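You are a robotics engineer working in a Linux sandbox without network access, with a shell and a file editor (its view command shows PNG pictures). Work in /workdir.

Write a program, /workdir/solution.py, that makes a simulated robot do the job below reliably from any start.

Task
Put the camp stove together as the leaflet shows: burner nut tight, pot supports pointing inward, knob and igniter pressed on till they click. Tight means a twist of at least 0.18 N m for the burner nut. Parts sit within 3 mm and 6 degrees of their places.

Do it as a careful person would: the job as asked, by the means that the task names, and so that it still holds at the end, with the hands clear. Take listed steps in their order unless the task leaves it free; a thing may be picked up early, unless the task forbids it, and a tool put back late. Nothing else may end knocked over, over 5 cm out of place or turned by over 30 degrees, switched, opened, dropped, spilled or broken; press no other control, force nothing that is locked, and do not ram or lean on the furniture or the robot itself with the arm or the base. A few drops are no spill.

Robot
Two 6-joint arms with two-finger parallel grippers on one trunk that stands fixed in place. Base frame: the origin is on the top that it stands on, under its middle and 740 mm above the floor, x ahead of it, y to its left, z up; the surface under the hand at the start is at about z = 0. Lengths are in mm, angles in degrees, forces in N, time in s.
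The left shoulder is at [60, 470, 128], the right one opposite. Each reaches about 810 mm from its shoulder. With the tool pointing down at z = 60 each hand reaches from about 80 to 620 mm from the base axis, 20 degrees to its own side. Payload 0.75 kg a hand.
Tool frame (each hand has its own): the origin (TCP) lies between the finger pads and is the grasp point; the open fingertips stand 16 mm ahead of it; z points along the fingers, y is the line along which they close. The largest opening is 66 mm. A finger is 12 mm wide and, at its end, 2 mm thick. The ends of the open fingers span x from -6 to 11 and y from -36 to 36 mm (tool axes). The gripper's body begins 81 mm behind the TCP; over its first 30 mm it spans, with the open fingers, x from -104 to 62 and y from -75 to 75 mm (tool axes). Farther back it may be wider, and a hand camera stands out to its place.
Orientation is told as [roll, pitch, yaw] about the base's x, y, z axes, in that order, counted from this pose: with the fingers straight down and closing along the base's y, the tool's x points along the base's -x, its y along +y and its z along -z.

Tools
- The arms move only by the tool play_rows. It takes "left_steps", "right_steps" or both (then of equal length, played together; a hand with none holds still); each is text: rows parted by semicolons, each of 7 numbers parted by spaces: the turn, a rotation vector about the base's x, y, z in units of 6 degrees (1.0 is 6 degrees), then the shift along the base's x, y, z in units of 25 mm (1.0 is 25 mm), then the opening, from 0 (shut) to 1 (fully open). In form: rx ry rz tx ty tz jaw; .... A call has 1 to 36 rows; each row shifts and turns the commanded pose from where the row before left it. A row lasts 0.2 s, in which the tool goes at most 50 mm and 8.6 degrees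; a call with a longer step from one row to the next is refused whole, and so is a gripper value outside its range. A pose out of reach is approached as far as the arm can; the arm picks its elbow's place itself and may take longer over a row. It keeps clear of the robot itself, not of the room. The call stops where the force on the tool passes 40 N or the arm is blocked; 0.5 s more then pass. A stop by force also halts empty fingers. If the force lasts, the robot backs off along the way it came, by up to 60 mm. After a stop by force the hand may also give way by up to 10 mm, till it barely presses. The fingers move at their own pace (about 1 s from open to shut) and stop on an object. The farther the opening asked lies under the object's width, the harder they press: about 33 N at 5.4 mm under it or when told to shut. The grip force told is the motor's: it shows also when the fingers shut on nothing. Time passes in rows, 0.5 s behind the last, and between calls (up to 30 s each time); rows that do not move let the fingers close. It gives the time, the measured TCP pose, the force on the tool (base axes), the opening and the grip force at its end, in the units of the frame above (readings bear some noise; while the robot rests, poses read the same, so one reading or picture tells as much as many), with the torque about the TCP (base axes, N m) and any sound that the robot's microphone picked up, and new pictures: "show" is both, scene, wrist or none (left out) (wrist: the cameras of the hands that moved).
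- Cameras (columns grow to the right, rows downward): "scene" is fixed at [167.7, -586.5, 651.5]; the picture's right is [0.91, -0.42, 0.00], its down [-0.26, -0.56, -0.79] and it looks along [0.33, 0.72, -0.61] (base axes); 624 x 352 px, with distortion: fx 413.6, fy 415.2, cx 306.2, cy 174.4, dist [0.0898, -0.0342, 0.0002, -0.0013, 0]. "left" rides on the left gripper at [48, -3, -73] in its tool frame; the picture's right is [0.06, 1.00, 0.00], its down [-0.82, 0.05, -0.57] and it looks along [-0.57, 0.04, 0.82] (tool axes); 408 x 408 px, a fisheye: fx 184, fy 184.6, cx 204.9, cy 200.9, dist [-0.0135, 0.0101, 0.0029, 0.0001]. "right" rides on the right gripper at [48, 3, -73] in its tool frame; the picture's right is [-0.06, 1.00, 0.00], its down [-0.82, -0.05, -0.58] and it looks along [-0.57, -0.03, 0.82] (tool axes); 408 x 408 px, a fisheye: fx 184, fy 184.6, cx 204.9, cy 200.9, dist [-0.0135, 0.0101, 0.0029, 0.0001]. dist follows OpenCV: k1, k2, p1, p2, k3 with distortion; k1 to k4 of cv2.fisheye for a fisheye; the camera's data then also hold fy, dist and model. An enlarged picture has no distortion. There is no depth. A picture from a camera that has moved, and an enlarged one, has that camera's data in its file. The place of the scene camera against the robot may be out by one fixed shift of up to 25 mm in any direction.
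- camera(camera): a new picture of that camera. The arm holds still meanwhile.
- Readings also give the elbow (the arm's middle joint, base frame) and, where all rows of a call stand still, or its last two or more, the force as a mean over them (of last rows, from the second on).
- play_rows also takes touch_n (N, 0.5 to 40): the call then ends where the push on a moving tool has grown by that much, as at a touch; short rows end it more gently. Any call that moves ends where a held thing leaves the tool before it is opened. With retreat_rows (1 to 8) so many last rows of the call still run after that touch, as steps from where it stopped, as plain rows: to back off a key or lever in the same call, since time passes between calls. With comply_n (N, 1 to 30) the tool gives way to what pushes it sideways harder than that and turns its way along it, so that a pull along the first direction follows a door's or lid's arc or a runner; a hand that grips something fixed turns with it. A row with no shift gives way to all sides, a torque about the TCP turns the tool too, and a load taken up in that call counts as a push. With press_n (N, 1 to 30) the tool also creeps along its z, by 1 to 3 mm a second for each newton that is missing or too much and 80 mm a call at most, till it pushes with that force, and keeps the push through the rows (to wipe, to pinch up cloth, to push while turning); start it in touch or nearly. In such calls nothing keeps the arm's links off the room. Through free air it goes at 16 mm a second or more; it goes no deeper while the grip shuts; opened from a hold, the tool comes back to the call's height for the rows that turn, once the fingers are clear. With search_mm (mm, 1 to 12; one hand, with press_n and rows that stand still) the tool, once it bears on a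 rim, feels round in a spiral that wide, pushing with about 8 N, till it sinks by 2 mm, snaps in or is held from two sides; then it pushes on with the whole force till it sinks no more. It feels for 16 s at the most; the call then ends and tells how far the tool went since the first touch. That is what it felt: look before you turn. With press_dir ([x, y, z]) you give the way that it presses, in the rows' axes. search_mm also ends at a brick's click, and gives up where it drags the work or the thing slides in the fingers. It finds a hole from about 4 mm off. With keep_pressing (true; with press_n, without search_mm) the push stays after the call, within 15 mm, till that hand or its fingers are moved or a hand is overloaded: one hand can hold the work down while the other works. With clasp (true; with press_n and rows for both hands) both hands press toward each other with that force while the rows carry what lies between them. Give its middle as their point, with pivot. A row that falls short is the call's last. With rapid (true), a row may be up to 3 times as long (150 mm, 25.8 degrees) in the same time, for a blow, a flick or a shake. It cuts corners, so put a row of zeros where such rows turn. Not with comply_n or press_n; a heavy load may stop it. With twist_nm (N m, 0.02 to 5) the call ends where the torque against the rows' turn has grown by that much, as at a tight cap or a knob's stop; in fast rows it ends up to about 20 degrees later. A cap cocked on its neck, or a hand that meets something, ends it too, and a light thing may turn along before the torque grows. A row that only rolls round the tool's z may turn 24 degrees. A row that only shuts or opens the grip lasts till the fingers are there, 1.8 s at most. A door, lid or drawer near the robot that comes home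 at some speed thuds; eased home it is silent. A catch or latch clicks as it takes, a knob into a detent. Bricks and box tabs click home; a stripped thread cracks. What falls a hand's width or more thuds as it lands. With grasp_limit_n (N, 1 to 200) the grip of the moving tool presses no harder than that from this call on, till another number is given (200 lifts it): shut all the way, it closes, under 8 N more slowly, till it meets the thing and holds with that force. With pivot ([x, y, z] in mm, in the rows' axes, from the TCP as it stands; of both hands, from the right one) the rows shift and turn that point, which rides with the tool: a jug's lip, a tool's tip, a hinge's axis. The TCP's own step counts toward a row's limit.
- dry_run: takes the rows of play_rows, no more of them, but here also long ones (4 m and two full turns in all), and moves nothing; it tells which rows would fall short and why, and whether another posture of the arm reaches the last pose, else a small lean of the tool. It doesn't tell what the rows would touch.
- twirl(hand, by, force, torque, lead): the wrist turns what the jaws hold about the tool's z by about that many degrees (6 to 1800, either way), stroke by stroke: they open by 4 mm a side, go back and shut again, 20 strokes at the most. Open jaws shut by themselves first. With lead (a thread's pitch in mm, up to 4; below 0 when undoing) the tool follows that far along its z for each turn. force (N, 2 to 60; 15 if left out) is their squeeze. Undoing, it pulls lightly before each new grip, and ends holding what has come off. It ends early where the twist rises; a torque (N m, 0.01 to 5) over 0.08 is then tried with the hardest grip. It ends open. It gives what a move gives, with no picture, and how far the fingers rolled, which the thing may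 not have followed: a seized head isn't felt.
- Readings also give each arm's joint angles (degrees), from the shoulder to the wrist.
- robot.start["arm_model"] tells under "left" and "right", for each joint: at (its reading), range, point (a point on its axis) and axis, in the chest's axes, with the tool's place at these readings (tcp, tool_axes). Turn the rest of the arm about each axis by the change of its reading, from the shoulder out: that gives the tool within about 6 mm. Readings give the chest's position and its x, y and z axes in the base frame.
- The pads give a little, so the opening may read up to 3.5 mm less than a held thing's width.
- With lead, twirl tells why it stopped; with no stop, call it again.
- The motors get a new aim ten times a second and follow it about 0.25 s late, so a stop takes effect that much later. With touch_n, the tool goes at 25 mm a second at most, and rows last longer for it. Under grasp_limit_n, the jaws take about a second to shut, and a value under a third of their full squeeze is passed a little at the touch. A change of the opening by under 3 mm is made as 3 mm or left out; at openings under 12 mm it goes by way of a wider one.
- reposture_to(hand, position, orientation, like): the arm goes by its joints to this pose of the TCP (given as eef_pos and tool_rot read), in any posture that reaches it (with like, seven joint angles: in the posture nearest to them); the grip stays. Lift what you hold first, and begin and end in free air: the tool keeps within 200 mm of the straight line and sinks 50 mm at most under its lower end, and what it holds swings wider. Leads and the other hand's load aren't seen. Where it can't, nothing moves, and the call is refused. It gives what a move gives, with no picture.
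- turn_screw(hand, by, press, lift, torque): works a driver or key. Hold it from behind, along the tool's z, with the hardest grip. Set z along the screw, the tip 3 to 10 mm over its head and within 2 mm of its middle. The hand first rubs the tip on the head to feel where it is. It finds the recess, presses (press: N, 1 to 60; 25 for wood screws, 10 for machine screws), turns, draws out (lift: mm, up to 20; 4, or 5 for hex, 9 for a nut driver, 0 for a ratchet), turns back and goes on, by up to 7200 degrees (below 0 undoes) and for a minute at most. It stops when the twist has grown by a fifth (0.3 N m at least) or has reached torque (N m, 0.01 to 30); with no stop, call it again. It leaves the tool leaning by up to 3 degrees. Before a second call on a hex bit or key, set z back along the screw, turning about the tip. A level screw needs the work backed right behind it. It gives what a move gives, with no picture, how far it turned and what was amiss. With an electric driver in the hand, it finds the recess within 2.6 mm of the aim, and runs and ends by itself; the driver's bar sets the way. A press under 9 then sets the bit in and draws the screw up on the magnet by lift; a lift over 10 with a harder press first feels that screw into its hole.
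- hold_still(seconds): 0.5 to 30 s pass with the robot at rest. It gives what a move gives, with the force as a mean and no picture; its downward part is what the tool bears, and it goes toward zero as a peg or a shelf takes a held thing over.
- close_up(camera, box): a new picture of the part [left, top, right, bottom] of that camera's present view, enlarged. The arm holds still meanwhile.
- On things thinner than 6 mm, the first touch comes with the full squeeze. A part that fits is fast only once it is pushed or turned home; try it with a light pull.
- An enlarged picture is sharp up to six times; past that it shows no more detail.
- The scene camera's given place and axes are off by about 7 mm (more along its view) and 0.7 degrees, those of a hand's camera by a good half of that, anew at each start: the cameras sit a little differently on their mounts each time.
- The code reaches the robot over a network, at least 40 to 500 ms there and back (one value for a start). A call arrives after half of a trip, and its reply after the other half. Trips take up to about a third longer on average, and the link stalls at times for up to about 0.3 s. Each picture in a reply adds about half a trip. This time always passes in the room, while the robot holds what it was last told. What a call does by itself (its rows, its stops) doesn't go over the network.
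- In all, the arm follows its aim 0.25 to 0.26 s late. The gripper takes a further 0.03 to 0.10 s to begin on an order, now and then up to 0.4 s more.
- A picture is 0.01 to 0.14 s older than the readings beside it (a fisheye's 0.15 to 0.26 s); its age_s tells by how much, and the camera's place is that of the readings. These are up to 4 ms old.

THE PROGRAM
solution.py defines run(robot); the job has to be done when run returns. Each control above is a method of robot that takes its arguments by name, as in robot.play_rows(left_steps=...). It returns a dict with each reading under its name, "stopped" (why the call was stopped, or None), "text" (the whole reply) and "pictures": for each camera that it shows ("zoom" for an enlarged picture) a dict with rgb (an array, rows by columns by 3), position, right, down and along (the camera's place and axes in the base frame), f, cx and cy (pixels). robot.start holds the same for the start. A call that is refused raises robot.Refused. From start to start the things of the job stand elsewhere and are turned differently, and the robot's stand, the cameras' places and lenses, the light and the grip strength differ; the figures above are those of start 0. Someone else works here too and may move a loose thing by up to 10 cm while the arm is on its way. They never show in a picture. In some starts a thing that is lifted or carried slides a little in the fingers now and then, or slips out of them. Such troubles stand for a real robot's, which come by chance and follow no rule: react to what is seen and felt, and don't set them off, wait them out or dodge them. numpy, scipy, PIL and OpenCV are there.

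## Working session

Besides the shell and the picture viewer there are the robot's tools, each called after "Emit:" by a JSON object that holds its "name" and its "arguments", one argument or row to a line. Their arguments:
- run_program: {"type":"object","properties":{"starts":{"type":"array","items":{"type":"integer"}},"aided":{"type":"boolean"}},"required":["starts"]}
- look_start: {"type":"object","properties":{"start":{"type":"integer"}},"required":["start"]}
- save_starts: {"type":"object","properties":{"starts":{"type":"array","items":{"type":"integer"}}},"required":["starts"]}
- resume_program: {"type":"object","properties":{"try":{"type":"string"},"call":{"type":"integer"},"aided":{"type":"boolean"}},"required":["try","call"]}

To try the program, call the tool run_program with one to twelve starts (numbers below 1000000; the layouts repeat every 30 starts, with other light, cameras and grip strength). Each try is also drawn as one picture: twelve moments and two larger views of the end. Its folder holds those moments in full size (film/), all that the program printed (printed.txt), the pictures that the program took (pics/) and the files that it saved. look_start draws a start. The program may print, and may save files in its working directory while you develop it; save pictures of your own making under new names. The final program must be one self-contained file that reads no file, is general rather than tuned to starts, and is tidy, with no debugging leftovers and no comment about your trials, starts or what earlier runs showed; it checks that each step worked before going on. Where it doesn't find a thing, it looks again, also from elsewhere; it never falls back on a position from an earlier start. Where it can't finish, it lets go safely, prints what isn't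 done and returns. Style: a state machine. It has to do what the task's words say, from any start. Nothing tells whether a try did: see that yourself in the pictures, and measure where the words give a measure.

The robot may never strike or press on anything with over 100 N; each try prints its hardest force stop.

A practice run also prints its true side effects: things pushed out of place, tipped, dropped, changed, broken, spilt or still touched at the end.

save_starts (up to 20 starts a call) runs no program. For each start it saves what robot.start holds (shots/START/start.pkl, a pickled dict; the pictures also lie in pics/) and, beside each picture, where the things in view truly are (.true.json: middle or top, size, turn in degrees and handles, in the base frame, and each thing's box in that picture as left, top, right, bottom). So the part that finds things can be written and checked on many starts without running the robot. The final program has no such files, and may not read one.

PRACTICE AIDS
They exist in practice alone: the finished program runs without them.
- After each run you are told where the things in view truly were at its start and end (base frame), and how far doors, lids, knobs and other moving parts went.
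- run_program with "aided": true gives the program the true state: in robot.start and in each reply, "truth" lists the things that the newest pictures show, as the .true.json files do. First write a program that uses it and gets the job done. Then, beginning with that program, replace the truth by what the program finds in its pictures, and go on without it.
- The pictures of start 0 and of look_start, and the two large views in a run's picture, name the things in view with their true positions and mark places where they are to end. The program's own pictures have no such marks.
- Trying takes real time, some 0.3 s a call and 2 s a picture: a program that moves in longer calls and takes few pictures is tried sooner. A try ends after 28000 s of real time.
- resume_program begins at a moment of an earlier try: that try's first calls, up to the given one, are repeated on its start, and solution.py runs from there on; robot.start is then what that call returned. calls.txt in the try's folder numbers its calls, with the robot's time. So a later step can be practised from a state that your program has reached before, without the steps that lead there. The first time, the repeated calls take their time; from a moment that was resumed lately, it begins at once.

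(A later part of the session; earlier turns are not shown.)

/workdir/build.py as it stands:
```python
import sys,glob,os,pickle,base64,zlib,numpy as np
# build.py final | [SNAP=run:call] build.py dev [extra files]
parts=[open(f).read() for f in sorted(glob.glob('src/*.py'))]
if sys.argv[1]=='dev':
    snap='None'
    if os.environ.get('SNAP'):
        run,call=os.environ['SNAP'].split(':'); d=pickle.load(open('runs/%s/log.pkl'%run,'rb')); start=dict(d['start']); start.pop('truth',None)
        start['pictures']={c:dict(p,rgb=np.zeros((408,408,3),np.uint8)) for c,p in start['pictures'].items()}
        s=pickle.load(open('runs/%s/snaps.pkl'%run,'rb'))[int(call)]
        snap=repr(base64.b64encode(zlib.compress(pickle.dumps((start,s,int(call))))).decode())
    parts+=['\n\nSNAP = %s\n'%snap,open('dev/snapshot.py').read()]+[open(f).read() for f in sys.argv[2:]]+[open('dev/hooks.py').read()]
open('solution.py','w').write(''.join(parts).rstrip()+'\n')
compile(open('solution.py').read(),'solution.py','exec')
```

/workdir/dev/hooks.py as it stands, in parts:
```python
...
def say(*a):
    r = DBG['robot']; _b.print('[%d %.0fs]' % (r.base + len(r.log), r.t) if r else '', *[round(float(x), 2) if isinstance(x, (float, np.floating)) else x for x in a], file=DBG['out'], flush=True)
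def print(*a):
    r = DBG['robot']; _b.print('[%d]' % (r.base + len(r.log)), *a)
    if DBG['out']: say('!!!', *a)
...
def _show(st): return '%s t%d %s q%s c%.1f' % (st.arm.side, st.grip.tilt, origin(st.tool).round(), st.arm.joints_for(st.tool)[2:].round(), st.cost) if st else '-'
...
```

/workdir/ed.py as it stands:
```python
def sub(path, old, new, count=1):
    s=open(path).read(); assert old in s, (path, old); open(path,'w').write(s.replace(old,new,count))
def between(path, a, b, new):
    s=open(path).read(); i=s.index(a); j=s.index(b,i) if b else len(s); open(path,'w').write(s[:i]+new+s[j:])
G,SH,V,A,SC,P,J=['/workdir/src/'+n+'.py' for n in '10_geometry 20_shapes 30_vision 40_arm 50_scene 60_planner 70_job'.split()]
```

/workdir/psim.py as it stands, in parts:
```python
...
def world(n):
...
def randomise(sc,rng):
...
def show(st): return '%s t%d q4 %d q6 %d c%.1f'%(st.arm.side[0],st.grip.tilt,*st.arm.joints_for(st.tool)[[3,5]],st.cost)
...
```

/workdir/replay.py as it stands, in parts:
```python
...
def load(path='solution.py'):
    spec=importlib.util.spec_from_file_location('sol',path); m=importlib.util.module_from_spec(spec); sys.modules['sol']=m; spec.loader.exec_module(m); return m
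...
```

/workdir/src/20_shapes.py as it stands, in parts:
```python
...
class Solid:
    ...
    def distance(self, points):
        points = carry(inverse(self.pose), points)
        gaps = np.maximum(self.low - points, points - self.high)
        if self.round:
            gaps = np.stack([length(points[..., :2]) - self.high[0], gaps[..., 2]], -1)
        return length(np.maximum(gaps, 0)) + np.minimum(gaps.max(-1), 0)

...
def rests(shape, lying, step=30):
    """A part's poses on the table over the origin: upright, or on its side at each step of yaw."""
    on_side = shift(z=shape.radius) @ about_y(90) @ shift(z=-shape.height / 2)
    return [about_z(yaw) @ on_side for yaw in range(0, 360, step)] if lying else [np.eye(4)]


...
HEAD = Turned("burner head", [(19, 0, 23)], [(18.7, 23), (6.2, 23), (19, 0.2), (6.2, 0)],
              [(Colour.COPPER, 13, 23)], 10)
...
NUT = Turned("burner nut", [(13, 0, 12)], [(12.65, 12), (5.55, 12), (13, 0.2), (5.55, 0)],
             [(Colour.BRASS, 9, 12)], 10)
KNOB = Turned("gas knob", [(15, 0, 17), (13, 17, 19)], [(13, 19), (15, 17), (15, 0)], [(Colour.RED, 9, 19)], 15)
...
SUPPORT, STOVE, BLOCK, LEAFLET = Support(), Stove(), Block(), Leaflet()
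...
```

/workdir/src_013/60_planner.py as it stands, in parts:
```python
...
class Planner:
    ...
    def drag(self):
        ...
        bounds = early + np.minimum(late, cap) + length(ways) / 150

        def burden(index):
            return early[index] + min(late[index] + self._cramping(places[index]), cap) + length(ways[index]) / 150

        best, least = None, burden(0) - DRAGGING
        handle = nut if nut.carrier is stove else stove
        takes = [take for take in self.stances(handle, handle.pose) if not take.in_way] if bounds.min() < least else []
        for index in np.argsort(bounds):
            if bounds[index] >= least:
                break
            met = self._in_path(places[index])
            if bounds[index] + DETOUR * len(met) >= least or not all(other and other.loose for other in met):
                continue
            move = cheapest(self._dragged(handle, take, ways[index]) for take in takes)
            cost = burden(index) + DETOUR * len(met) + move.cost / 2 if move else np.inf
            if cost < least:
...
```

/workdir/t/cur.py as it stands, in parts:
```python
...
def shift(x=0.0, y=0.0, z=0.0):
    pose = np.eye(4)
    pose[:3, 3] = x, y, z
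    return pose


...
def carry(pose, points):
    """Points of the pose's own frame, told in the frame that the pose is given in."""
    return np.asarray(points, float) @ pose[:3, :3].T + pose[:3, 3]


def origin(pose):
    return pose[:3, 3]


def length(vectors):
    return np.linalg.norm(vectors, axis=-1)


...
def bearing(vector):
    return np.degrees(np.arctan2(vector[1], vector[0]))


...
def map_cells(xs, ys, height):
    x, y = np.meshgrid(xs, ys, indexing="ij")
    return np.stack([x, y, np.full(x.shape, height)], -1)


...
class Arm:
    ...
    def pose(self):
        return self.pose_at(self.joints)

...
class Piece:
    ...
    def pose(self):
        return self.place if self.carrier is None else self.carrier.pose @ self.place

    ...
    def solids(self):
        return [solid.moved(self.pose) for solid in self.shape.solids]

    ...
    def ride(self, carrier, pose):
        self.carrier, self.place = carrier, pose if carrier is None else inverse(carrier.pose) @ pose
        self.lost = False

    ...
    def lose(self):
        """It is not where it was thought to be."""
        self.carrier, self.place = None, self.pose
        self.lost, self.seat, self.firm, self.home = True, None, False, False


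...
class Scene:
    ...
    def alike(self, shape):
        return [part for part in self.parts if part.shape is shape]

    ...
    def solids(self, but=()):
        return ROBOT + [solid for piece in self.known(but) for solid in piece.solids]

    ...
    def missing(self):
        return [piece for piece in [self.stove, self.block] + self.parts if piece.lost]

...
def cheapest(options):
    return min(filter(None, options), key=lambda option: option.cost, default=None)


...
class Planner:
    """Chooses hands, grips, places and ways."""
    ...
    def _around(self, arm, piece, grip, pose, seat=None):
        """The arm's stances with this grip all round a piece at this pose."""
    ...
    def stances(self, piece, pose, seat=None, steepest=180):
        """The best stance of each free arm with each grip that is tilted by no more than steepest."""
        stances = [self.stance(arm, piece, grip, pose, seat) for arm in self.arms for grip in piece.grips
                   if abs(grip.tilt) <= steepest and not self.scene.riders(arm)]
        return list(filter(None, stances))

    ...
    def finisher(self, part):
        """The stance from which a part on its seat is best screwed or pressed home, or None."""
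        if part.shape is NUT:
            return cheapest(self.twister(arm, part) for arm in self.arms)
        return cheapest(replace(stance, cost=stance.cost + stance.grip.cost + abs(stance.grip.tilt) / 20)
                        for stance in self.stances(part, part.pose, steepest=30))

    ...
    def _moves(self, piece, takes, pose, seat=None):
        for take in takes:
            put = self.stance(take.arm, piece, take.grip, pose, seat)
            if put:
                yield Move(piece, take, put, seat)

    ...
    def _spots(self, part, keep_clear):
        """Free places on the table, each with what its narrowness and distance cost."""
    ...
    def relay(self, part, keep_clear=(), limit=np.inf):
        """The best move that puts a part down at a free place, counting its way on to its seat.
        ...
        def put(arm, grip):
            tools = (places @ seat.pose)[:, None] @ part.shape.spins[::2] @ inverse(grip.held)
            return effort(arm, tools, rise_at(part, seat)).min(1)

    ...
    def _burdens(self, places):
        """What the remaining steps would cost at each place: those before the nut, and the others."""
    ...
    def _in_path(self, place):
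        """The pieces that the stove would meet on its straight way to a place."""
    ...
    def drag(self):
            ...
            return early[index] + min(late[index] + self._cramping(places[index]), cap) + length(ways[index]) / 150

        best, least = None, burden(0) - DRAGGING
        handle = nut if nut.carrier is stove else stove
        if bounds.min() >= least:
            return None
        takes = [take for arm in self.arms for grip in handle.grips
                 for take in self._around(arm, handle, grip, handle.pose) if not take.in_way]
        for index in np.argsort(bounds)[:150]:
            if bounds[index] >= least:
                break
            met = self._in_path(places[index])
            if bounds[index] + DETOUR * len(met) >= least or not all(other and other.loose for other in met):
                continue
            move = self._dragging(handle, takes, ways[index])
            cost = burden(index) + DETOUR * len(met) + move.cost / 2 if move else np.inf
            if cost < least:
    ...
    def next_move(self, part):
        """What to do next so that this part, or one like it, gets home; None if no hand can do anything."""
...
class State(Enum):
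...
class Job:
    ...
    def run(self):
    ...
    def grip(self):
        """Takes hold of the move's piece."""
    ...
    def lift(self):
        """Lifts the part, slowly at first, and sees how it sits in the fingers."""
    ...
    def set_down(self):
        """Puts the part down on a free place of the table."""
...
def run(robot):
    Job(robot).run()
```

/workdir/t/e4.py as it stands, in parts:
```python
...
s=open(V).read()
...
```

View /workdir/runs/031_start99/film.png

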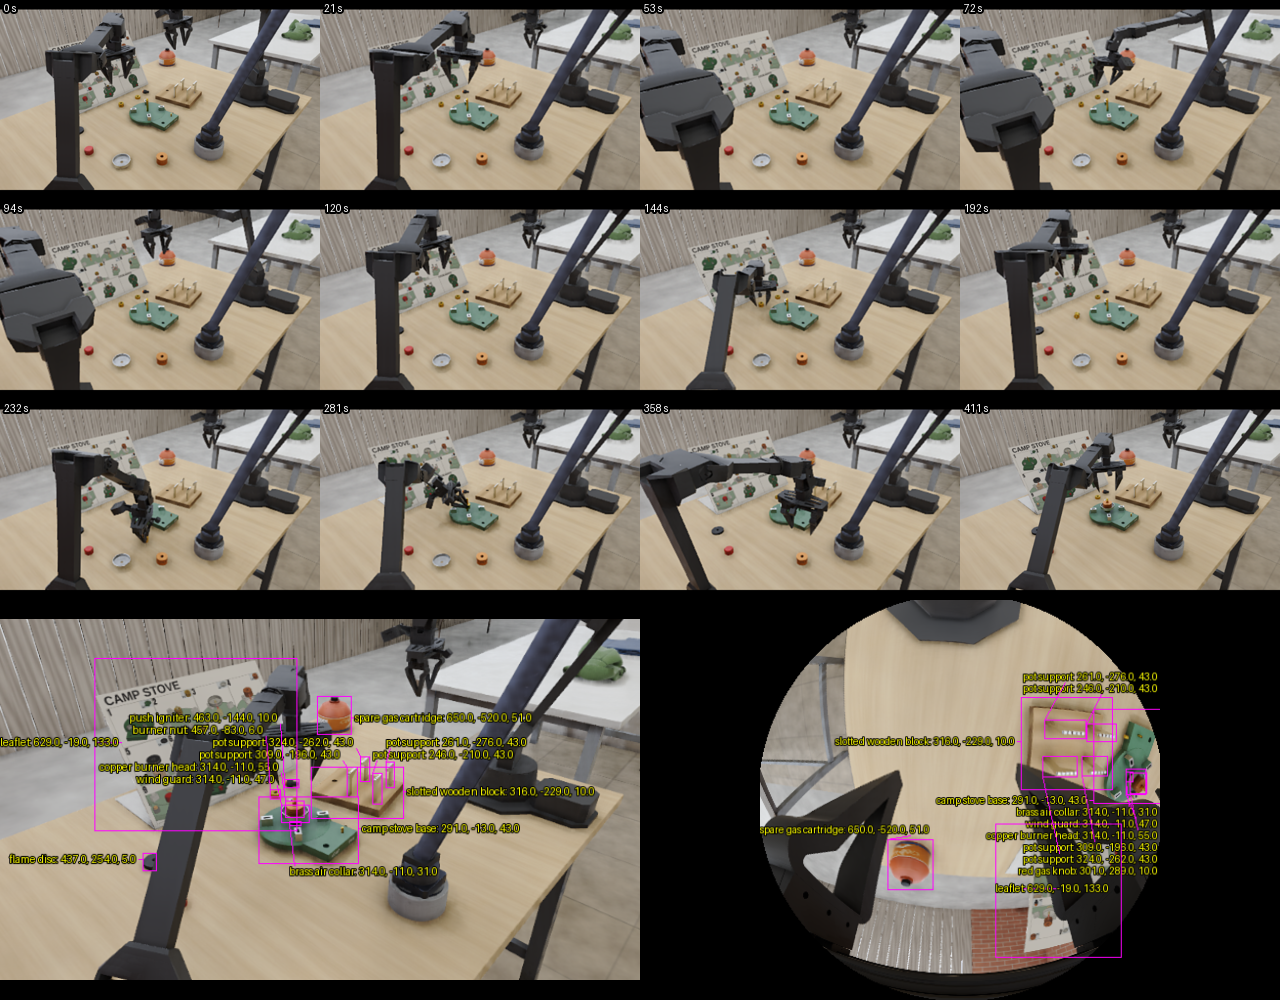

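```bash
cd /workdir; cat psim.py; ls runs | tail -30; cat dev/snapshot.py
```

```text
# offline planner simulation on the known layouts (truth), optionally jittered
import sys,time,pickle,glob,numpy as np
from replay import load
from maps import things
np.set_printoptions(precision=1,suppress=True,linewidth=170)
open('t/cur.py','w').write(''.join(open(f).read() for f in sorted(glob.glob('src/*.py')))); S=load('t/cur.py')
N={'brass air collar':S.COLLAR,'wind guard':S.GUARD,'copper burner head':S.HEAD,'flame disc':S.DISC,'burner nut':S.NUT,'red gas knob':S.KNOB,'push igniter':S.IGNITER}
class R:
    def __init__(s,start): s.start=start
class FA(S.Arm):
    q=None
    @property
    def joints(s): return s.q if s.q is not None else S.backward(s.shoulder,s._read_pose())
def world(n):
    link=S.Link(R(pickle.load(open(f'shots/{n}/start.pkl','rb')))); arms=[FA(link,s) for s in ('left','right')]; sc=S.Scene()
    for t in things(n):
        P=S.standing(*t['centre'][:2],t['yaw']); nm=t['name']
        if nm=='camp stove base': sc.stove.ride(None,P@S.shift(0,23,0))
        elif nm=='leaflet': sc.leaflet.ride(None,P@S.shift(0,-96,0)@S.about_z(90))
        elif nm=='slotted wooden block': sc.block.ride(None,P@S.shift(0,-32.5,0))
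        elif nm in N:
            p=next(p for p in sc.parts if p.shape is N[nm]); p.lying=p.shape.slim; p.ride(None,P@S.about_z(-90*p.lying)@S.rests(p.shape,p.lying)[0])
    return arms,sc
def randomise(sc,rng):
    while True:
        sc.stove.ride(None,S.standing(rng.uniform(180,480),rng.uniform(-140,140),rng.uniform(0,360)))
        sc.block.ride(None,S.standing(rng.uniform(190,460),rng.uniform(-350,-130),rng.uniform(-117,-57)))
        sc.leaflet.ride(None,S.standing(rng.uniform(475,680),rng.uniform(-150,150),rng.uniform(-8,8)))
        pts=S.carry(sc.stove.pose,S.STOVE.landmarks*(1,1,.3)); b=S.carry(sc.block.pose,[(x,y,3) for x in (-75,0,75) for y in (-57,30,122)])
        if min(s.distance(pts).min() for s in sc.block.solids+sc.leaflet.solids+S.ROBOT)>30 and min(s.distance(b).min() for s in sc.leaflet.solids+S.ROBOT+sc.stove.solids)>30: break
    ps=[p for p in sc.parts if p.shape is not S.SUPPORT]
    for p in ps: p.lost=True
    for p in ps:
        while True:
            x=rng.uniform(55,600); y=rng.uniform(-300,0) if p.shape.slim else rng.uniform(-230,0) if rng.random()<.15 else rng.uniform(0,430)
            if min(np.hypot(x-60,y-470),np.hypot(x-60,y+470))<690 and min(s.distance(np.array([x,y,3.])) for s in sc.solids())>p.shape.radius+25: break
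        p.lying=p.shape.slim; p.ride(None,S.standing(x,y,rng.uniform(0,360))@S.rests(p.shape,p.lying)[0])
def show(st): return '%s t%d q4 %d q6 %d c%.1f'%(st.arm.side[0],st.grip.tilt,*st.arm.joints_for(st.tool)[[3,5]],st.cost)
def simulate(arms,sc,verbose=True):
    pl=S.Planner(sc,arms); log=[]; t0=time.time(); extra=0; worst=0
    for it in range(24):
        part=next((p for p in sc.parts if not p.firm),None)
        if part is None: break
        try:
            m=pl.next_move(part)
            if m is None: raise S.Trouble("no move "+part.shape.name)
            if m.put is None: log.append('   finish %s %s'%(part.shape.name,show(m.take))); part.firm=True; continue
            drag=m.piece is sc.stove or m.piece.seat
        except S.Trouble as e: log.append('TROUBLE %s'%e); extra=99; break
        goal=m.put.tool@m.take.grip.held
        if drag:
            d=S.origin(m.put.tool)-S.origin(m.take.tool); sc.stove.ride(None,S.shift(*d)@sc.stove.pose); extra+=1; what='DRAG %s to %s by %s'%(d[:2],S.origin(sc.stove.pose)[:2],m.piece.shape.name)
        elif m.seat: m.piece.ride(sc.stove,sc.stove.pose@m.seat.pose); m.piece.seat=m.seat; m.piece.lying=False; m.piece.firm=not m.seat.perch; what=m.piece.shape.name
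        else: m.piece.ride(None,goal@S.inverse(m.put.spin)); extra+=1; what='RELAY %s to %s'%(m.piece.shape.name,S.origin(goal)[:2])
        worst=max(worst,m.cost); log.append('   %-40s %s -> %s = %.1f'%(what,show(m.take),show(m.put),m.cost))
    else: log.append('LOOP'); extra=98
    if verbose or extra>50: print('\n'.join(l for l in log if verbose>1 or l.strip()[0].isupper() or 'ign' in l or float(l.split('= ')[-1] if '= ' in l else 0)>3))
    return extra,round(worst,1),round(time.time()-t0)
if __name__=='__main__':
    if sys.argv[1]=='r':
        for seed in range(int(sys.argv[2]),int(sys.argv[3])):
            arms,sc=world(0); randomise(sc,np.random.default_rng(seed)); p=S.origin(sc.stove.pose)[:2].copy(); print('seed',seed,p,simulate(arms,sc,int(sys.argv[4]) if len(sys.argv)>4 else 0),flush=True)
    else:
        for n in sys.argv[2:]:
            arms,sc=world(int(n)); print('layout',n,S.origin(sc.stove.pose)[:2]); print('  ',simulate(arms,sc,int(sys.argv[1])),flush=True)
024_start30
024_start32
024_start34
024_start36
024_start37
024_start44
024_start61
024_start65
024_start72
024_start73
027_start42
027_start60
027_start65
027_start71
027_start74
028_start100
028_start103
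028_start90
028_start91
028_start92
028_start93
028_start94
028_start95
028_start96
028_start97
028_start98
028_start99
029_start94
030_start94
031_start99


# ---- snapshots of what the job knows, for resumed runs
def _pieces(j): s = j.scene; return [s.stove, s.block, s.leaflet] + s.parts
def take_snapshot(j):
    things = _pieces(j) + j.arms
    return dict(arms=[{k: np.array(getattr(a, k)) for k in ('told_mount', 'fingers_mount', 'mount', 'offsets', 'aim', 'jaw', 'wood')} for a in j.arms],
                job={k: getattr(j, k) for k in ('prepared', 'calibrated', 'inspected')}, arm=j.arms.index(j.arm),
                pieces=[dict(carrier=None if p.carrier is None else things.index(p.carrier), place=p.place, lost=p.lost, lying=p.lying, firm=p.firm, home=p.home,
                             seat=None if p.seat is None else list(p.seats).index(p.seat)) for p in _pieces(j)])
def put_snapshot(j, s):
    things = _pieces(j) + j.arms
    for a, d in zip(j.arms, s['arms']):
        for k, v in d.items(): setattr(a, k, float(v) if k == 'jaw' else v)
    for k, v in s['job'].items(): setattr(j, k, v)
    j.arm = j.arms[s['arm']]
    for p, d in zip(_pieces(j), s['pieces']):
        p.carrier = None if d['carrier'] is None else things[d['carrier']]
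        p.place, p.lost, p.firm, p.home = d['place'], d['lost'], d['firm'], d['home']
        p.lying = d.get('lying', p.shape is IGNITER and d['seat'] is None)
        p.seat = None if d['seat'] is None else p.seats[d['seat']]
```

```bash
cd /workdir && (for s in 100 119; do python3 psim.py r $s $((s+1)) 1; done > t/ps_b.txt 2>&1 &) ; for s in 120 136 155; do python3 psim.py r $s $((s+1)) 1; done; sleep 5; cat t/ps_b.txt
```

```text
   DRAG [-26.2 -99.8] to [190.   5.] by stove base l t0 q4 0 q6 -46 c0.1 -> l t0 q4 0 q6 -53 c0.0 = 0.1
   RELAY igniter to [381.8  14.3]           r t90 q4 -11 q6 21 c0.0 -> r t90 q4 -4 q6 28 c0.0 = 4.0
   igniter                                  r t-45 q4 50 q6 -102 c0.7 -> r t-45 q4 36 q6 46 c0.4 = 1.1
   finish igniter r t0 q4 0 q6 -65 c0.1
seed 120 [216.2 104.8] (2, np.float64(4.0), 19)
   DRAG [-142.8  -31.1] to [280. -25.] by stove base l t20 q4 -9 q6 29 c0.0 -> l t20 q4 -4 q6 12 c0.0 = 0.5
   RELAY igniter to [121.8 174.3]           l t90 q4 -28 q6 122 c0.3 -> l t90 q4 11 q6 58 c0.1 = 4.4
   igniter                                  r t-45 q4 52 q6 -80 c0.7 -> r t-45 q4 33 q6 47 c0.4 = 1.1
   finish igniter r t0 q4 0 q6 35 c0.1
seed 136 [422.8   6.1] (2, np.float64(4.4), 24)
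   DRAG [ -23.4 -102.6] to [250. -10.] by stove base l t0 q4 0 q6 -50 c0.3 -> l t0 q4 0 q6 -58 c0.0 = 2.4
TROUBLE no move igniter
seed 155 [273.4  92.6] (99, np.float64(2.4), 116)
TROUBLE no move burner nut
seed 100 [430.5  27. ] (99, np.float64(1.1), 9)
TROUBLE no move burner nut
seed 119 [466.9  65. ] (99, np.float64(1.1), 9)
```

```bash
cd /workdir && cat > t/p1.py <<'E'
import sys; sys.argv=['x']
from psim import *
for seed in (100,119,155):
    arms,sc=world(0); randomise(sc,np.random.default_rng(seed))
    print('seed',seed,'stove',S.origin(sc.stove.pose),round(S.bearing(sc.stove.pose[:3,0])),'block',S.origin(sc.block.pose),round(S.bearing(sc.block.pose[:3,0])),'leaflet',S.origin(sc.leaflet.pose))
    for p in sc.parts:
        if p.shape is not S.SUPPORT: print('   ',p.shape.name,S.origin(p.pose),round(S.bearing(p.pose[:3,2])) if p.lying else '')
    pl=S.Planner(sc,arms)
    st=sc.stove
    takes=[t for a in arms for g in st.grips for t in pl._around(a,st,g,st.pose)]
    print('  takes',len(takes),[show(t) for t in sorted(takes,key=lambda t:t.cost)[:4]], sum(t.in_way is not None for t in takes))
for n in range(15):
    arms,sc=world(n); print(n,S.origin(sc.stove.pose)[:2],'leaflet',S.origin(sc.leaflet.pose)[:2],'gap',round(min(s.distance(S.carry(sc.stove.pose,S.STOVE.landmarks*(1,1,.3))).min() for s in sc.leaflet.solids)),'ign',S.origin(sc.igniter.pose)[:2], 'post-leaflet',round(sc.leaflet.solids[0].distance(S.origin(sc.stove.pose))))
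E
python3 - < t/p1.py
```

```text
seed 100 stove [430.5  27.    0. ] 104 block [ 201.6 -135.8    0. ] -81 leaflet [637.  123.1   0. ]
    air collar [158.5 122.4   0. ] 
    wind guard [371.7 230.2   0. ] 
    burner head [230.4 343.7   0. ] 
    flame disc [277.6  56.6   0. ] 
    burner nut [ 99.9 282.1   0. ] 
    igniter [ 526.1 -275.8   10. ] -171
    gas knob [352.9 411.1   0. ] 
  takes 214 ['r t20 q4 0 q6 0 c0.0', 'r t30 q4 0 q6 -1 c0.0', 'r t30 q4 0 q6 -1 c0.0', 'r t40 q4 1 q6 -1 c0.0'] 0
seed 119 stove [466.9  65.    0. ] -65 block [ 228.8 -183.5    0. ] -116 leaflet [ 590.5 -145.     0. ]
    air collar [162.8 262.9   0. ] 
    wind guard [124.3 102.5   0. ] 
    burner head [344.  -79.9   0. ] 
    flame disc [599.1 297.9   0. ] 
    burner nut [345.6 253.9   0. ] 
    igniter [118.4 -76.9  10. ] 29
    gas knob [277.5 403.2   0. ] 
  takes 177 ['l t10 q4 0 q6 0 c0.0', 'l t10 q4 0 q6 0 c0.0', 'l t20 q4 0 q6 0 c0.0', 'l t20 q4 0 q6 0 c0.0'] 0
seed 155 stove [273.4  92.6   0. ] 130 block [ 363.8 -295.6    0. ] -74 leaflet [518.3 109.6   0. ]
    air collar [231.6 334.3   0. ] 
    wind guard [410.4 406.    0. ] 
    burner head [221.2 226.4   0. ] 
    flame disc [457.2  13.8   0. ] 
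    burner nut [381.4  -8.5   0. ] 
    igniter [ 586.8 -138.2   10. ] -72
    gas knob [554.  422.1   0. ] 
  takes 501 ['l t0 q4 0 q6 0 c0.0', 'l t0 q4 0 q6 0 c0.0', 'l t-15 q4 0 q6 0 c0.0', 'l t-15 q4 0 q6 0 c0.0'] 0Traceback (most recent call last):
  File "<stdin>", line 13, in <module>
  File "/workdir/t/cur.py", line 64, in origin
    return pose[:3, 3]
           ~~~~^^^^^^^
TypeError: 'NoneType' object is not subscriptable
```

```bash
cd /workdir && cat > t/p1.py <<'E'
import sys; sys.argv=['x']
from psim import *
for n in range(15):
    arms,sc=world(n)
    try: print(n,S.origin(sc.stove.pose)[:2],'leaflet',S.origin(sc.leaflet.pose)[:2],'ign',S.origin(sc.igniter.pose)[:2], round(S.bearing(sc.igniter.pose[:3,2])))
    except Exception as e: print(n,'?',[p.shape.name for p in sc.missing()],sc.leaflet.lost)
arms,sc=world(0); randomise(sc,np.random.default_rng(100)); pl=S.Planner(sc,arms)
for it in range(4):
    part=next(p for p in sc.parts if not p.firm); m=pl.next_move(part); print(m.piece.shape.name,m.seat is not None)
    if m.seat: m.piece.ride(sc.stove,sc.stove.pose@m.seat.pose); m.piece.seat=m.seat; m.piece.firm=not m.seat.perch
    else: print('other'); break
print('nut takes',[show(t) for t in pl.stances(sc.nut,sc.nut.pose)])
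print(pl.next_move(sc.nut))
print('relay',pl.relay(sc.nut))
E
python3 - < t/p1.py
```

```text
0 ? [] True
1 [348.2 -93.2] leaflet [ 621.  -136.3] ign [ 287.5 -276.5] -145
2 [181.   39.2] leaflet [500.4  63.6] ign [ 540.1 -214.7] 156
3 [186.1  88.4] leaflet [475.1  75. ] ign [  45.1 -224.5] -16
4 [198.2 138.3] leaflet [610.7  63.7] ign [326.3 -39.7] -98
5 [ 430. -100.] leaflet [ 603.1 -138.4] ign [ 417.9 -232.4] 12
6 [343.  -21.6] leaflet [487.4 116.6] ign [ 362.7 -148.1] 103
7 ? [] True
8 [ 380.2 -131. ] leaflet [ 560.2 -170.3] ign [194.2 -74.9] 170
9 [313.9 -10.6] leaflet [533.1 -15.6] ign [ 449.  -152.7] 32
10 [301.  -56.2] leaflet [ 514.2 -121.7] ign [ 378.7 -293.7] 135
11 [330.   0.] leaflet [495.  -14.3] ign [ 279.  -141.3] 48
12 [431.6 -77. ] leaflet [628.1  70. ] ign [ 548.8 -184.6] -23
13 [458.1 -14.9] leaflet [615.   10.7] ign [ 515. -203.] -155
14 [232.  101.7] leaflet [637.   22.3] ign [354.6 -49.9] 21
air collar True
wind guard True
burner head True
flame disc True
nut takes ['l t0 q4 0 q6 -3 c0.4', 'l t10 q4 11 q6 -129 c0.5', 'l t20 q4 -22 q6 131 c0.6', 'l t30 q4 19 q6 -154 c0.6', 'l t40 q4 22 q6 -159 c0.7', 'l t-15 q4 0 q6 -2 c0.3']
Move(piece=Piece(shape=<sol.Turned object at 0x7f20a83ffce0>, seats=[Seat(pose=array([[ 1.,  0.,  0.,  0.],
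       [ 0.,  1.,  0.,  0.],
       [ 0.,  0.,  1., 75.],
       [ 0.,  0.,  0.,  1.]]), entry=10.0, perch=6.4, clicks=False)], carrier=None, place=array([[  1. ,  -0.1,   0. ,  99.9],
       [  0.1,   1. ,   0. , 282.1],
       [  0. ,   0. ,   1. ,   0. ],
       [  0. ,   0. ,   0. ,   1. ]]), lost=False, lying=False, seat=None, firm=False, home=False, misses=0), take=Stance(arm=<psim.FA object at 0x7f20a7b62150>, grip=Grip(held=array([[-1. ,  0. , -0.2,  4.9],
       [ 0. ,  1. ,  0. ,  0. ],
       [ 0.2,  0. , -1. , 18.7],
       [ 0. ,  0. ,  0. ,  1. ]]), tilt=10, cost=0.15), spin=array([[ 0.9, -0.5,  0. ,  0. ],
       [ 0.5,  0.9,  0. ,  0. ],
       [ 0. ,  0. ,  1. ,  0. ],
       [ 0. ,  0. ,  0. ,  1. ]]), tool=array([[ -0.8,  -0.6,   0.1, 101.2],
       [ -0.6,   0.8,   0.1, 283. ],
       [ -0.2,   0. ,  -1. ,  19.2],
       [  0. ,   0. ,   0. ,   1. ]]), cost=np.float64(0.5178413129364802), in_way=None), put=Stance(arm=<psim.FA object at 0x7f20a7b62150>, grip=Grip(held=array([[-1. ,  0. , -0.2,  4.9],
       [ 0. ,  1. ,  0. ,  0. ],
       [ 0.2,  0. , -1. , 18.7],
       [ 0. ,  0. ,  0. ,  1. ]]), tilt=10, cost=0.15), spin=array([[-0.9,  0.5,  0. ,  0. ],
       [-0.5, -0.9,  0. ,  0. ],
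       [ 0. ,  0. ,  1. ,  0. ],
       [ 0. ,  0. ,  0. ,  1. ]]), tool=array([[ -0.7,   0.7,   0.1, 431.6],
       [  0.7,   0.7,  -0.1,  25.9],
       [ -0.2,   0. ,  -1. ,  94.2],
       [  0. ,   0. ,   0. ,   1. ]]), cost=np.float64(0.270349253451189), in_way=None), seat=Seat(pose=array([[ 1.,  0.,  0.,  0.],
       [ 0.,  1.,  0.,  0.],
       [ 0.,  0.,  1., 75.],
       [ 0.,  0.,  0.,  1.]]), entry=10.0, perch=6.4, clicks=False))
relay Move(piece=Piece(shape=<sol.Turned object at 0x7f20a83ffce0>, seats=[Seat(pose=array([[ 1.,  0.,  0.,  0.],
       [ 0.,  1.,  0.,  0.],
       [ 0.,  0.,  1., 75.],
       [ 0.,  0.,  0.,  1.]]), entry=10.0, perch=6.4, clicks=False)], carrier=None, place=array([[  1. ,  -0.1,   0. ,  99.9],
       [  0.1,   1. ,   0. , 282.1],
       [  0. ,   0. ,   1. ,   0. ],
       [  0. ,   0. ,   0. ,   1. ]]), lost=False, lying=False, seat=None, firm=False, home=False, misses=0), take=Stance(arm=<psim.FA object at 0x7f20a7b62150>, grip=Grip(held=array([[-1. ,  0. , -0. ,  3.5],
       [ 0. ,  1. ,  0. ,  0. ],
       [ 0. ,  0. , -1. , 18. ],
       [ 0. ,  0. ,  0. ,  1. ]]), tilt=0, cost=0.0), spin=array([[ 0.2,  1. ,  0. ,  0. ],
       [-1. ,  0.2,  0. ,  0. ],
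       [ 0. ,  0. ,  1. ,  0. ],
       [ 0. ,  0. ,  0. ,  1. ]]), tool=array([[ -0.3,   1. ,   0. , 100.8],
       [  1. ,   0.3,  -0. , 278.8],
       [ -0. ,   0. ,  -1. ,  18. ],
       [  0. ,   0. ,   0. ,   1. ]]), cost=np.float64(0.41321438022581414), in_way=None), put=Stance(arm=<psim.FA object at 0x7f20a7b62150>, grip=Grip(held=array([[-1. ,  0. , -0. ,  3.5],
       [ 0. ,  1. ,  0. ,  0. ],
       [ 0. ,  0. , -1. , 18. ],
       [ 0. ,  0. ,  0. ,  1. ]]), tilt=0, cost=0.0), spin=array([[ 0.2,  1. ,  0. ,  0. ],
       [-1. ,  0.2,  0. ,  0. ],
       [ 0. ,  0. ,  1. ,  0. ],
       [ 0. ,  0. ,  0. ,  1. ]]), tool=array([[ -0.2,   1. ,   0. , 170.6],
       [  1. ,   0.2,  -0. ,  16.6],
       [ -0. ,   0. ,  -1. ,  18. ],
       [  0. ,   0. ,   0. ,   1. ]]), cost=np.float64(0.2701891067037659), in_way=None), seat=None)
```

```bash
cd /workdir && cat > t/p1.py <<'E'
import sys; sys.argv=['x']
from psim import *
for seed in (100,119):
  arms,sc=world(0); randomise(sc,np.random.default_rng(seed)); pl=S.Planner(sc,arms)
  stove=sc.stove
  ways = S.map_cells(np.arange(175, 430, 15), np.arange(-190, 120, 15), 0.0).reshape(-1, 3) - S.origin(stove.pose)
  ways = np.vstack([np.zeros(3), ways[S.length(ways) > 25]])
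  places = np.array([S.shift(*way) @ stove.pose for way in ways])
  early, late = pl._burdens(places)
  print(seed,'here',early[0],late[0],'min',early.min(),late.min())
  t0=time.time(); n=0
  for rank,i in enumerate(np.argsort(early+late)):
    met=pl._in_path(places[i])
    if all(o and o.loose for o in met):
        n+=1
        if n<8: print('  ',rank,S.origin(places[i])[:2],round(early[i],1),round(late[i],1),[o.shape.name for o in met])
  print(time.time()-t0,len(ways))
E
python3 - < t/p1.py
```

```text
100 here 1.6317714038145748 115.21512778752744 min 0.9080834760037942 4.908315169490715
   204 [415. -70.] 3.7 10.9 []
   225 [415. -55.] 3.6 12.4 []
   229 [415. -40.] 2.5 13.9 []
   268 [175.  95.] 0.9 31.3 ['air collar', 'flame disc']
   269 [220.  80.] 0.9 31.4 ['air collar', 'flame disc']
   270 [175. 110.] 0.9 31.8 ['air collar', 'flame disc']
   271 [190.  95.] 0.9 31.8 ['air collar', 'flame disc']
0.6025540828704834 356
119 here 1.8054774744171047 141.2532081443029 min 0.9089440083604253 10.169367118849205
   173 [235.  35.] 0.9 53.5 ['burner head', 'igniter']
   174 [220.  35.] 0.9 53.5 ['wind guard', 'burner head', 'igniter']
   176 [205.  35.] 0.9 53.5 ['wind guard', 'burner head', 'igniter']
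   178 [190.  50.] 0.9 53.5 ['wind guard', 'burner head', 'igniter']
   179 [250.  35.] 0.9 53.5 ['burner head', 'igniter']
   186 [205.  50.] 0.9 53.6 ['wind guard', 'burner head', 'igniter']
   206 [220.  50.] 1.0 53.8 ['wind guard', 'burner head', 'igniter']
0.6525371074676514 358
```

```bash
cd /workdir && python3 - <<'E'
from ed import *
sub(P,"np.argsort(bounds)[:150]:","np.argsort(bounds):")
E
python3 psim.py r 100 101 1; cat > dev/x5.py <<'E'


def experiment(job):
    """Lay the head, nut and knob on their sides to practise the recovery (dev only)."""
    job.run()
E
grep -E "PLAN|!!!" runs/028_start90/say.txt | cut -c1-150
```

```text
   DRAG [-15.5 -97. ] to [415. -70.] by stove base l t30 q4 19 q6 -39 c0.8 -> l t30 q4 19 q6 -41 c0.5 = 4.3
   pot support                              r t-15 q4 10 q6 144 c0.3 -> r t-15 q4 3 q6 168 c1.4 = 3.7
   igniter                                  r t-45 q4 -104 q6 119 c2.6 -> r t-45 q4 45 q6 84 c1.2 = 3.7
   finish igniter r t10 q4 2 q6 -14 c2.1
   gas knob                                 l t40 q4 -19 q6 157 c0.4 -> l t40 q4 -37 q6 69 c1.6 = 3.8
TROUBLE no move gas knob
seed 100 [430.5  27. ] (99, np.float64(4.3), 18)
[73 130s] PLAN LIFT air collar seat left t10 [225.  29.  22.] q[97. -1. 45. -3.] c0.0 -> left t10 [467.  93.  44.] q[68. -0. 60. -6.] c0.1
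[114 204s] PLAN DRAG stove base table left t10 [466.  93.  77.] q[65. -4. 66. 16.] c0.0 -> left t10 [251. -11.  77.] q[ 79.   1.  60. -13.] c0.0
[134 252s] PLAN LIFT wind guard seat left t0 [290. 280.  19.] q[130.  -1.  44.  -3.] c0.0 -> left t0 [249. -20.  59.] q[65. -1. 74. -1.] c0.0
[166 311s] PLAN LIFT burner head seat right t10 [502. -60.  30.] q[48.  2. 72.  7.] c0.0 -> right t10 [248. -15.  73.] q[87.  3. 59.  2.] c0.0
[201 379s] PLAN LIFT flame disc seat left t0 [197. 300.  18.] q[146.  -1.  41.  -5.] c0.9 -> left t0 [249. -21.  83.] q[62. -1. 78. -1.] c0.0
[235 444s] PLAN LIFT burner nut seat left t0 [530. 329.  18.] q[81. -1. 62.  0.] c0.3 -> left t0 [248. -20.  93.] q[61. -1. 79. -2.] c0.3
[261 497s] PLAN RUN_DOWN burner nut seat left t0 [247. -17. 101.] q[  61.   -1.   80. -152.] c0.0 -> -
[373 714s] PLAN LIFT pot support seat right t0 [ 360. -238.   48.] q[110.   3.  58. -52.] c0.0 -> right t0 [205. -55.  66.] q[93.  3. 67. 30.] c0.0
[400 770s] PLAN LIFT pot support seat right t0 [ 427. -235.   48.] q[ 95.   3.  63. -58.] c0.0 -> right t0 [286. -57.  66.] q[ 84.   3.  70. -69.] c0.
[444 843s] PLAN LIFT pot support seat right t0 [ 420. -154.   48.] q[ 83.   3.  68. 131.] c0.2 -> right t0 [208.  25.  66.] q[ 68.   3.  77. 123.] c0.
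[476 907s] PLAN LIFT pot support seat right t0 [ 356. -158.   48.] q[ 97.   3.  63. 136.] c0.3 -> right t0 [287.  23.  66.] q[  56.    3.   82. -155.]
[510 975s] PLAN LIFT igniter table right t90 [ 306. -152.   21.] q[115.   4.  42.  87.] c2.4 -> right t90 [ 186. -213.   21.] q[132.   3.  47. -53.] c
[529 1039s] PLAN LIFT igniter seat left t-45 [ 184. -209.   20.] q[ 56.  32.  30. -49.] c0.4 -> left t-45 [289.  89.  36.] q[ 74. -35.  91. -49.] c0.4
[558 1097s] PLAN PRESS igniter seat left t0 [278.  85.  41.] q[94. -1. 60. 17.] c0.0 -> -
[577 1129s] PLAN LIFT gas knob seat left t0 [475. 352.  20.] q[98. -1. 55.  1.] c0.0 -> left t0 [221.  86.  41.] q[101.  -1.  57.  11.] c0.0
[605 1180s] !!! press: the gas knob did not click
[609 1189s] PLAN PRESS gas knob seat left t0 [220.  85.  42.] q[101.  -1.  57.  10.] c0.0 -> -
[646 1264s] !!! The stove is put together.
```

```bash
cd /workdir && python3 - <<'E'
from ed import *
sub(P,"for stance in self.stances(part, part.pose, steepest=30))","for stance in self.stances(part, part.pose, steepest=40))")
E
cat > dev/x5.py <<'E'


def experiment(job):
    scene, pl = job.scene, job.planner
    for shape in (HEAD, NUT, KNOB):
        part = scene.alike(shape)[0]
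        part.lying = True
        takes = [t for t in pl.stances(part, part.pose, steepest=45) if not t.in_way]
        best = None
        for cell, cost in pl._spots(part, [])[:10]:
            for rest in rests(shape, True):
                m = cheapest(m for m in pl._moves(part, takes, shift(*cell[:2]) @ rest) if not m.put.in_way)
                if m and (best is None or m.cost + cost < best[0]): best = m.cost + cost, m
        part.lying = False
        if best is None: say('cannot lay', shape.name); continue
        job.move, job.work = best[1], State.LIFT
        say('LAY', shape.name, _show(job.move.take), _show(job.move.put))
        job.grip(); job.lift(); job.set_down()
        part.lying = True
    for shape in (HEAD, NUT, KNOB):
        part = scene.alike(shape)[0]; part.lose(); part.lying = False
    job.run()
E
grep -E "PLAN" runs/028_start92/say.txt | head -3 | cut -c1-150; grep -E "PLAN" runs/028_start96/say.txt | head -3 | cut -c1-150; python3 -c "
import pickle;print(list(pickle.load(open('runs/028_start96/snaps.pkl','rb')))[:8])"
```

```text
[65 127s] PLAN LIFT air collar seat left t10 [364. 104.  22.] q[95. -2. 48. -3.] c0.0 -> left t10 [180.  41.  44.] q[102.  -2.  48.  -2.] c0.1
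[100 183s] PLAN LIFT wind guard seat right t0 [370. -13.  19.] q[56.  1. 79.  4.] c0.0 -> right t0 [180.  46.  59.] q[63.  1. 80. -0.] c0.0
[135 242s] PLAN LIFT burner head seat left t0 [284. 280.  29.] q[130.  -2.  47.  -3.] c0.0 -> left t0 [180.  38.  72.] q[89. -2. 67. -3.] c0.0
[71 128s] PLAN LIFT air collar seat right t10 [ 87. 110.  22.] q[59.  2. 66. -2.] c0.0 -> right t10 [346. -21.  44.] q[76.  2. 61. -2.] c0.1
[106 190s] PLAN LIFT wind guard seat left t10 [331. 134.  20.] q[108.  -3.  45.  -4.] c0.0 -> left t10 [346. -23.  60.] q[61. -4. 70. -3.] c0.0
[142 254s] PLAN LIFT burner head seat left t10 [187. 195.  30.] q[135.  -2.  38. -10.] c0.0 -> left t10 [346. -23.  73.] q[60. -4. 72. -3.] c0.0
[4, 9, 32, 71, 103, 106, 139, 142]
```

```bash
cd /workdir && SNAP=028_start96:71 python3 build.py dev dev/x5.py && echo built
```

```text
built
```

Emit:
{"name": "resume_program", "arguments": {
  "try": "028_start96",
  "call": 71,
  "aided": true
}}

```text
start 96: the program ran to its end; ended at 1345 s after 634 calls; force stops 0; side effects: none; picture: runs/032_start96/film.png
truly, at the start (base frame, mm): camp stove base middle [320.0, -22.0, 43.0], turned -89.0 degrees; brass air collar middle [83.0, 107.0, 9.0], turned 147.0 degrees; wind guard middle [325.0, 135.0, 7.0], turned 6.0 degrees; copper burner head middle [182.0, 195.0, 12.0], turned 1.0 degrees; flame disc middle [134.0, 10.0, 5.0], turned -2.0 degrees; pot support middle [266.0, -215.0, 43.0], turned 96.0 degrees; pot support middle [273.0, -282.0, 43.0], turned -84.0 degrees; pot support middle [330.0, -207.0, 43.0], turned 96.0 degrees; pot support middle [338.0, -275.0, 43.0], turned -84.0 degrees; burner nut middle [340.0, 273.0, 6.0], turned 68.0 degrees; red gas knob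 middle [410.0, 239.0, 10.0], turned -68.0 degrees; push igniter middle [359.0, -132.0, 10.0], turned -167.0 degrees; slotted wooden block middle [334.0, -241.0, 10.0], turned -84.0 degrees; leaflet middle [583.0, 125.0, 133.0], turned -85.0 degrees
truly, at the end (base frame, mm): camp stove base middle [318.0, -21.0, 43.0], turned -92.0 degrees; brass air collar middle [341.0, -22.0, 31.0], turned 115.0 degrees; wind guard middle [341.0, -22.0, 46.0], turned -6.0 degrees; copper burner head middle [341.0, -22.0, 54.0], turned -108.0 degrees; flame disc middle [340.0, -22.0, 70.0], turned -25.0 degrees; pot support middle [377.0, 12.0, 61.0], turned 43.0 degrees; pot support middle [305.0, -55.0, 61.0], turned -137.0 degrees; pot support middle [308.0, 15.0, 61.0], turned 133.0 degrees; pot support middle [374.0, -58.0, 61.0], turned -47.0 degrees; burner nut middle [341.0, -22.0, 81.0], turned 39.0 degrees; red gas knob middle [236.0, -46.0, 31.0], turned -148.0 degrees; push igniter middle [238.0, 12.0, 24.0], turned -163.0 degrees; slotted wooden block middle [332.0, -242.0, 10.0], turned -85.0 degrees; spare gas cartridge middle [650.0, -520.0, 51.0], turned -69.0 degrees
[677] click: the left arm was held up (stopped in row 4 (left hand): the held thing left the tool; the commanded pose is now the measured one)
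[705] The stove is put together.
cpu 91 s, 634 calls
```

```bash
cd /workdir; grep -E "PLAN|!!!|LAY|missing|cannot" runs/032_start96/say.txt | cut -c1-170; cut -c1-170 runs/032_start96/say.txt | awk -F'[][ ]' '$2>=660 && $2<=705'
```

```text
[71 129s] LAY burner head left t-40 [191. 187.  26.] q[98. -6. 94. -6.] c0.0 left t-40 [183. 107.  29.] q[  81.   23.  102. -153.] c0.5
[89 169s] LAY burner nut left t-40 [338. 266.  15.] q[118.  40.  65.  43.] c1.1 left t-40 [135. -92.  23.] q[ 94. -76.  39. 102.] c0.9
[108 216s] LAY gas knob left t-40 [414. 229.  17.] q[76. 23. 94. 35.] c0.6 left t-40 [ 134. -193.   25.] q[ 61. -58.  44.  76.] c0.5
[132 270s]   missing [] leaflet [496. 116.   0.]
[132 270s] PLAN LIFT air collar seat right t10 [ 87. 110.  22.] q[59.  2. 66. -2.] c0.0 -> right t10 [346. -21.  44.] q[76.  2. 61. -2.] c0.1
[176 347s] PLAN LIFT wind guard seat left t10 [331. 134.  20.] q[108.  -3.  45.  -4.] c0.0 -> left t10 [346. -23.  60.] q[61. -4. 70. -3.] c0.0
[220 418s] PLAN LIFT burner head seat left t-45 [186. 105.  29.] q[  83.   21.   98. -152.] c0.4 -> left t-45 [336. -25.  68.] q[52. 41. 86. 75.] c0.5
[251 481s] PLAN LIFT flame disc seat right t0 [138.  14.  18.] q[80.  2. 66.  2.] c0.9 -> right t0 [347. -19.  83.] q[57.  2. 84. -2.] c0.0
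[282 536s] PLAN LIFT burner nut seat left t-45 [136. -96.  23.] q[ 91. -64.  38.  89.] c0.6 -> left t-45 [336. -25.  89.] q[50. 41. 89. 77.] c0.7
[312 590s] PLAN RUN_DOWN burner nut seat right t0 [345. -22. 101.] q[  57.    2.   86. -152.] c0.0 -> -
[416 796s] PLAN LIFT pot support seat right t0 [ 276. -291.   48.] q[131.   2.  53. -55.] c0.0 -> right t0 [304. -64.  66.] q[82.  2. 71. 15.] c0.0
[444 844s] PLAN LIFT pot support seat right t0 [ 341. -284.   48.] q[119.   2.  56. -61.] c0.1 -> right t0 [385. -65.  66.] q[ 66.   2.  78. -82.] c0.1
[474 896s] PLAN LIFT pot support seat right t0 [ 331. -203.   48.] q[109.   2.  59. 130.] c0.2 -> right t0 [305.  16.  66.] q[ 55.   2.  83. 109.] c0.2
[507 955s] PLAN LIFT pot support seat right t-15 [ 267. -211.   48.] q[128.  19.  44. 119.] c0.2 -> right t-15 [383.  13.  66.] q[  62.   -2.   64. -165.] c1.1
[548 1028s] PLAN LIFT igniter table right t90 [ 362. -131.   21.] q[ 99.  11.  52. -48.] c0.2 -> right t90 [130.  64.  21.] q[63.  2. 75. -6.] c0.0
[564 1072s] PLAN LIFT igniter seat left t-45 [142.  60.  20.] q[ 91. -42.  83. 131.] c0.7 -> left t-45 [232.   1.  36.] q[64. 36. 92. 55.] c0.4
[599 1141s] PLAN CLICK igniter seat right t0 [243.   8.  41.] q[71.  2. 73. 31.] c0.0 -> -
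[619 1177s] PLAN LIFT gas knob seat left t-45 [ 133. -196.   25.] q[ 55. -48.  47.  66.] c0.3 -> left t-45 [230. -56.  37.] q[47. 39. 93. 67.] c0.4
[660 1253s] PLAN CLICK gas knob seat left t0 [242. -55.  42.] q[ 53.  -4.  82. -23.] c0.0 -> -
[677 1284s] !!! click: the left arm was held up (stopped in row 4 (left hand): the held thing left the tool; the commanded pose is now the measured one)
[705 1345s] !!! The stove is put together.
[660 1253s] PLAN CLICK gas knob seat left t0 [242. -55.  42.] q[ 53.  -4.  82. -23.] c0.0 -> -
[660 1253s] CLICK
[662 1261s]     see stove base 0.95 101 at [344.3 -24.2   0.5] off [ 0.  -0.1  0.  -0.7  0.2  0.5]
[663 1261s]     see gas knob 0.91 111 at [240.3 -51.7  22.7] off [-0.1  0.  -0.  -0.   0.1  0.2]
[665 1265s]     see stove base 0.88 81 at [344.3 -24.4   0.3] off [ 0.   0.1 -0.   0.2  0.1  0.3]
[666 1265s]     see gas knob 0.89 109 at [240.2 -52.   22.5] off [ 0.  -0.2  0.   0.  -0.  -0. ]
[667 1268s]    jaw 0 F [ 3.  -8.  10.1] tw 0.002 w 28.4
[671 1273s]    settle [-0.2  1.2 -2.3]
[672 1274s]    touch [  27.5 -103.5   42.1] F [-0.3  4.4  3.4] tw -0.050 w 28.4
[673 1274s]       truth red gas knob [237.0, -50.0, 32.0] -147.0 1
[673 1277s]    press 6 [  26.8 -103.8   38.4] F [-1.5  6.3  6. ] tw -0.020 w 28.4
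[674 1279s]    press 12 [  27.  -103.7   38.1] F [-1.4  6.1 15.2] tw 0.020 w 28.4
[675 1281s]    <play_rows> None heard: snap
[675 1281s]    press 17 [  26.5 -103.7   36.9] F [ 1.   0.  23.4] tw 0.039 w 28.4
[677 1282s]       truth red gas knob [236.0, -46.0, 31.0] -148.0 0
[677 1282s]       truth push igniter [238.0, 12.0, 24.0] -163.0 0
[677 1284s]    <play_rows> stopped in row 4 (left hand): the held thing left the tool; the commanded pose is now the measured one stopped in row 4 (left hand): the held t
[677 1284s] !!! click: the left arm was held up (stopped in row 4 (left hand): the held thing left the tool; the commanded pose is now the measured one)
[677 1284s] RECOVER
[681 1291s] CHECK
[683 1293s]     see stove base 0.95 130 at [343.2 -22.6   0.1] off [ 0.1  0.1 -2.3 -1.8 -1.1  0.1]
[684 1293s]     see gas knob 0.92 95 at [238.1 -46.2  21.1] off [-0.5 -0.2 -0.   0.1  0.  -0.9]
[684 1293s] CHECK
[686 1298s]     see stove base 0.95 103 at [343.5 -21.8  -0.3] off [-0.2  0.1 -0.  -0.8  0.2 -0.3]
[687 1298s]     see burner nut 0.92 59 at [343.9 -22.   74. ] off [ 0.3 -0.2 -0.   0.1  0.2 -2.5]
[687 1298s] CHECK
[690 1310s]     see stove base 0.93 87 at [343.6 -22.3   0.1] off [ 0.1 -0.   0.   0.5  0.2  0.1]
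[691 1310s]     see pot support 0.81 99 at [383.  -65.2  23.7] off [ 0.2  0.6 -0.  -1.7  0.  -0.4]
[691 1310s] CHECK
[693 1315s]     see stove base 0.95 104 at [343.6 -22.5  -0.2] off [ 0.  -0.   0.   0.2 -0.  -0.2]
[694 1315s]     see pot support 0.85 104 at [299.3 -63.4  24.6] off [-0.1 -0.6 -0.1  0.2  0.2  0.5]
[694 1315s] CHECK
[696 1321s]     see stove base 0.97 97 at [344.  -22.7  -0.1] off [ 0.1 -0.1 -0.1  0.2  0.4 -0.1]
[697 1321s]     see pot support 0.92 112 at [304.   21.6  24. ] off [-0.2 -0.   0.1 -0.3 -0.4 -0.3]
[697 1321s] CHECK
[700 1332s]     see stove base 0.93 105 at [343.4 -22.3  -0. ] off [ 0.1  0.2  0.  -0.4 -0.5 -0. ]
[701 1332s]     see pot support 0.79 91 at [388.   18.3  24.5] off [ 0.  -0.6  0.1  0.3 -0.1 -0.9]
[701 1332s] CHECK
[703 1340s]     see stove base 0.96 112 at [342.9 -23.3  -0.8] off [ 0.1 -0.1  0.   1.  -0.5 -0.8]
[704 1340s]     see igniter 0.91 116 at [240.2  11.4   6.9] off [ 0.1 -0.2  0.  -0.1 -0.2  0.2]
[704 1340s] FINISH
[705 1345s] !!! The stove is put together.
```

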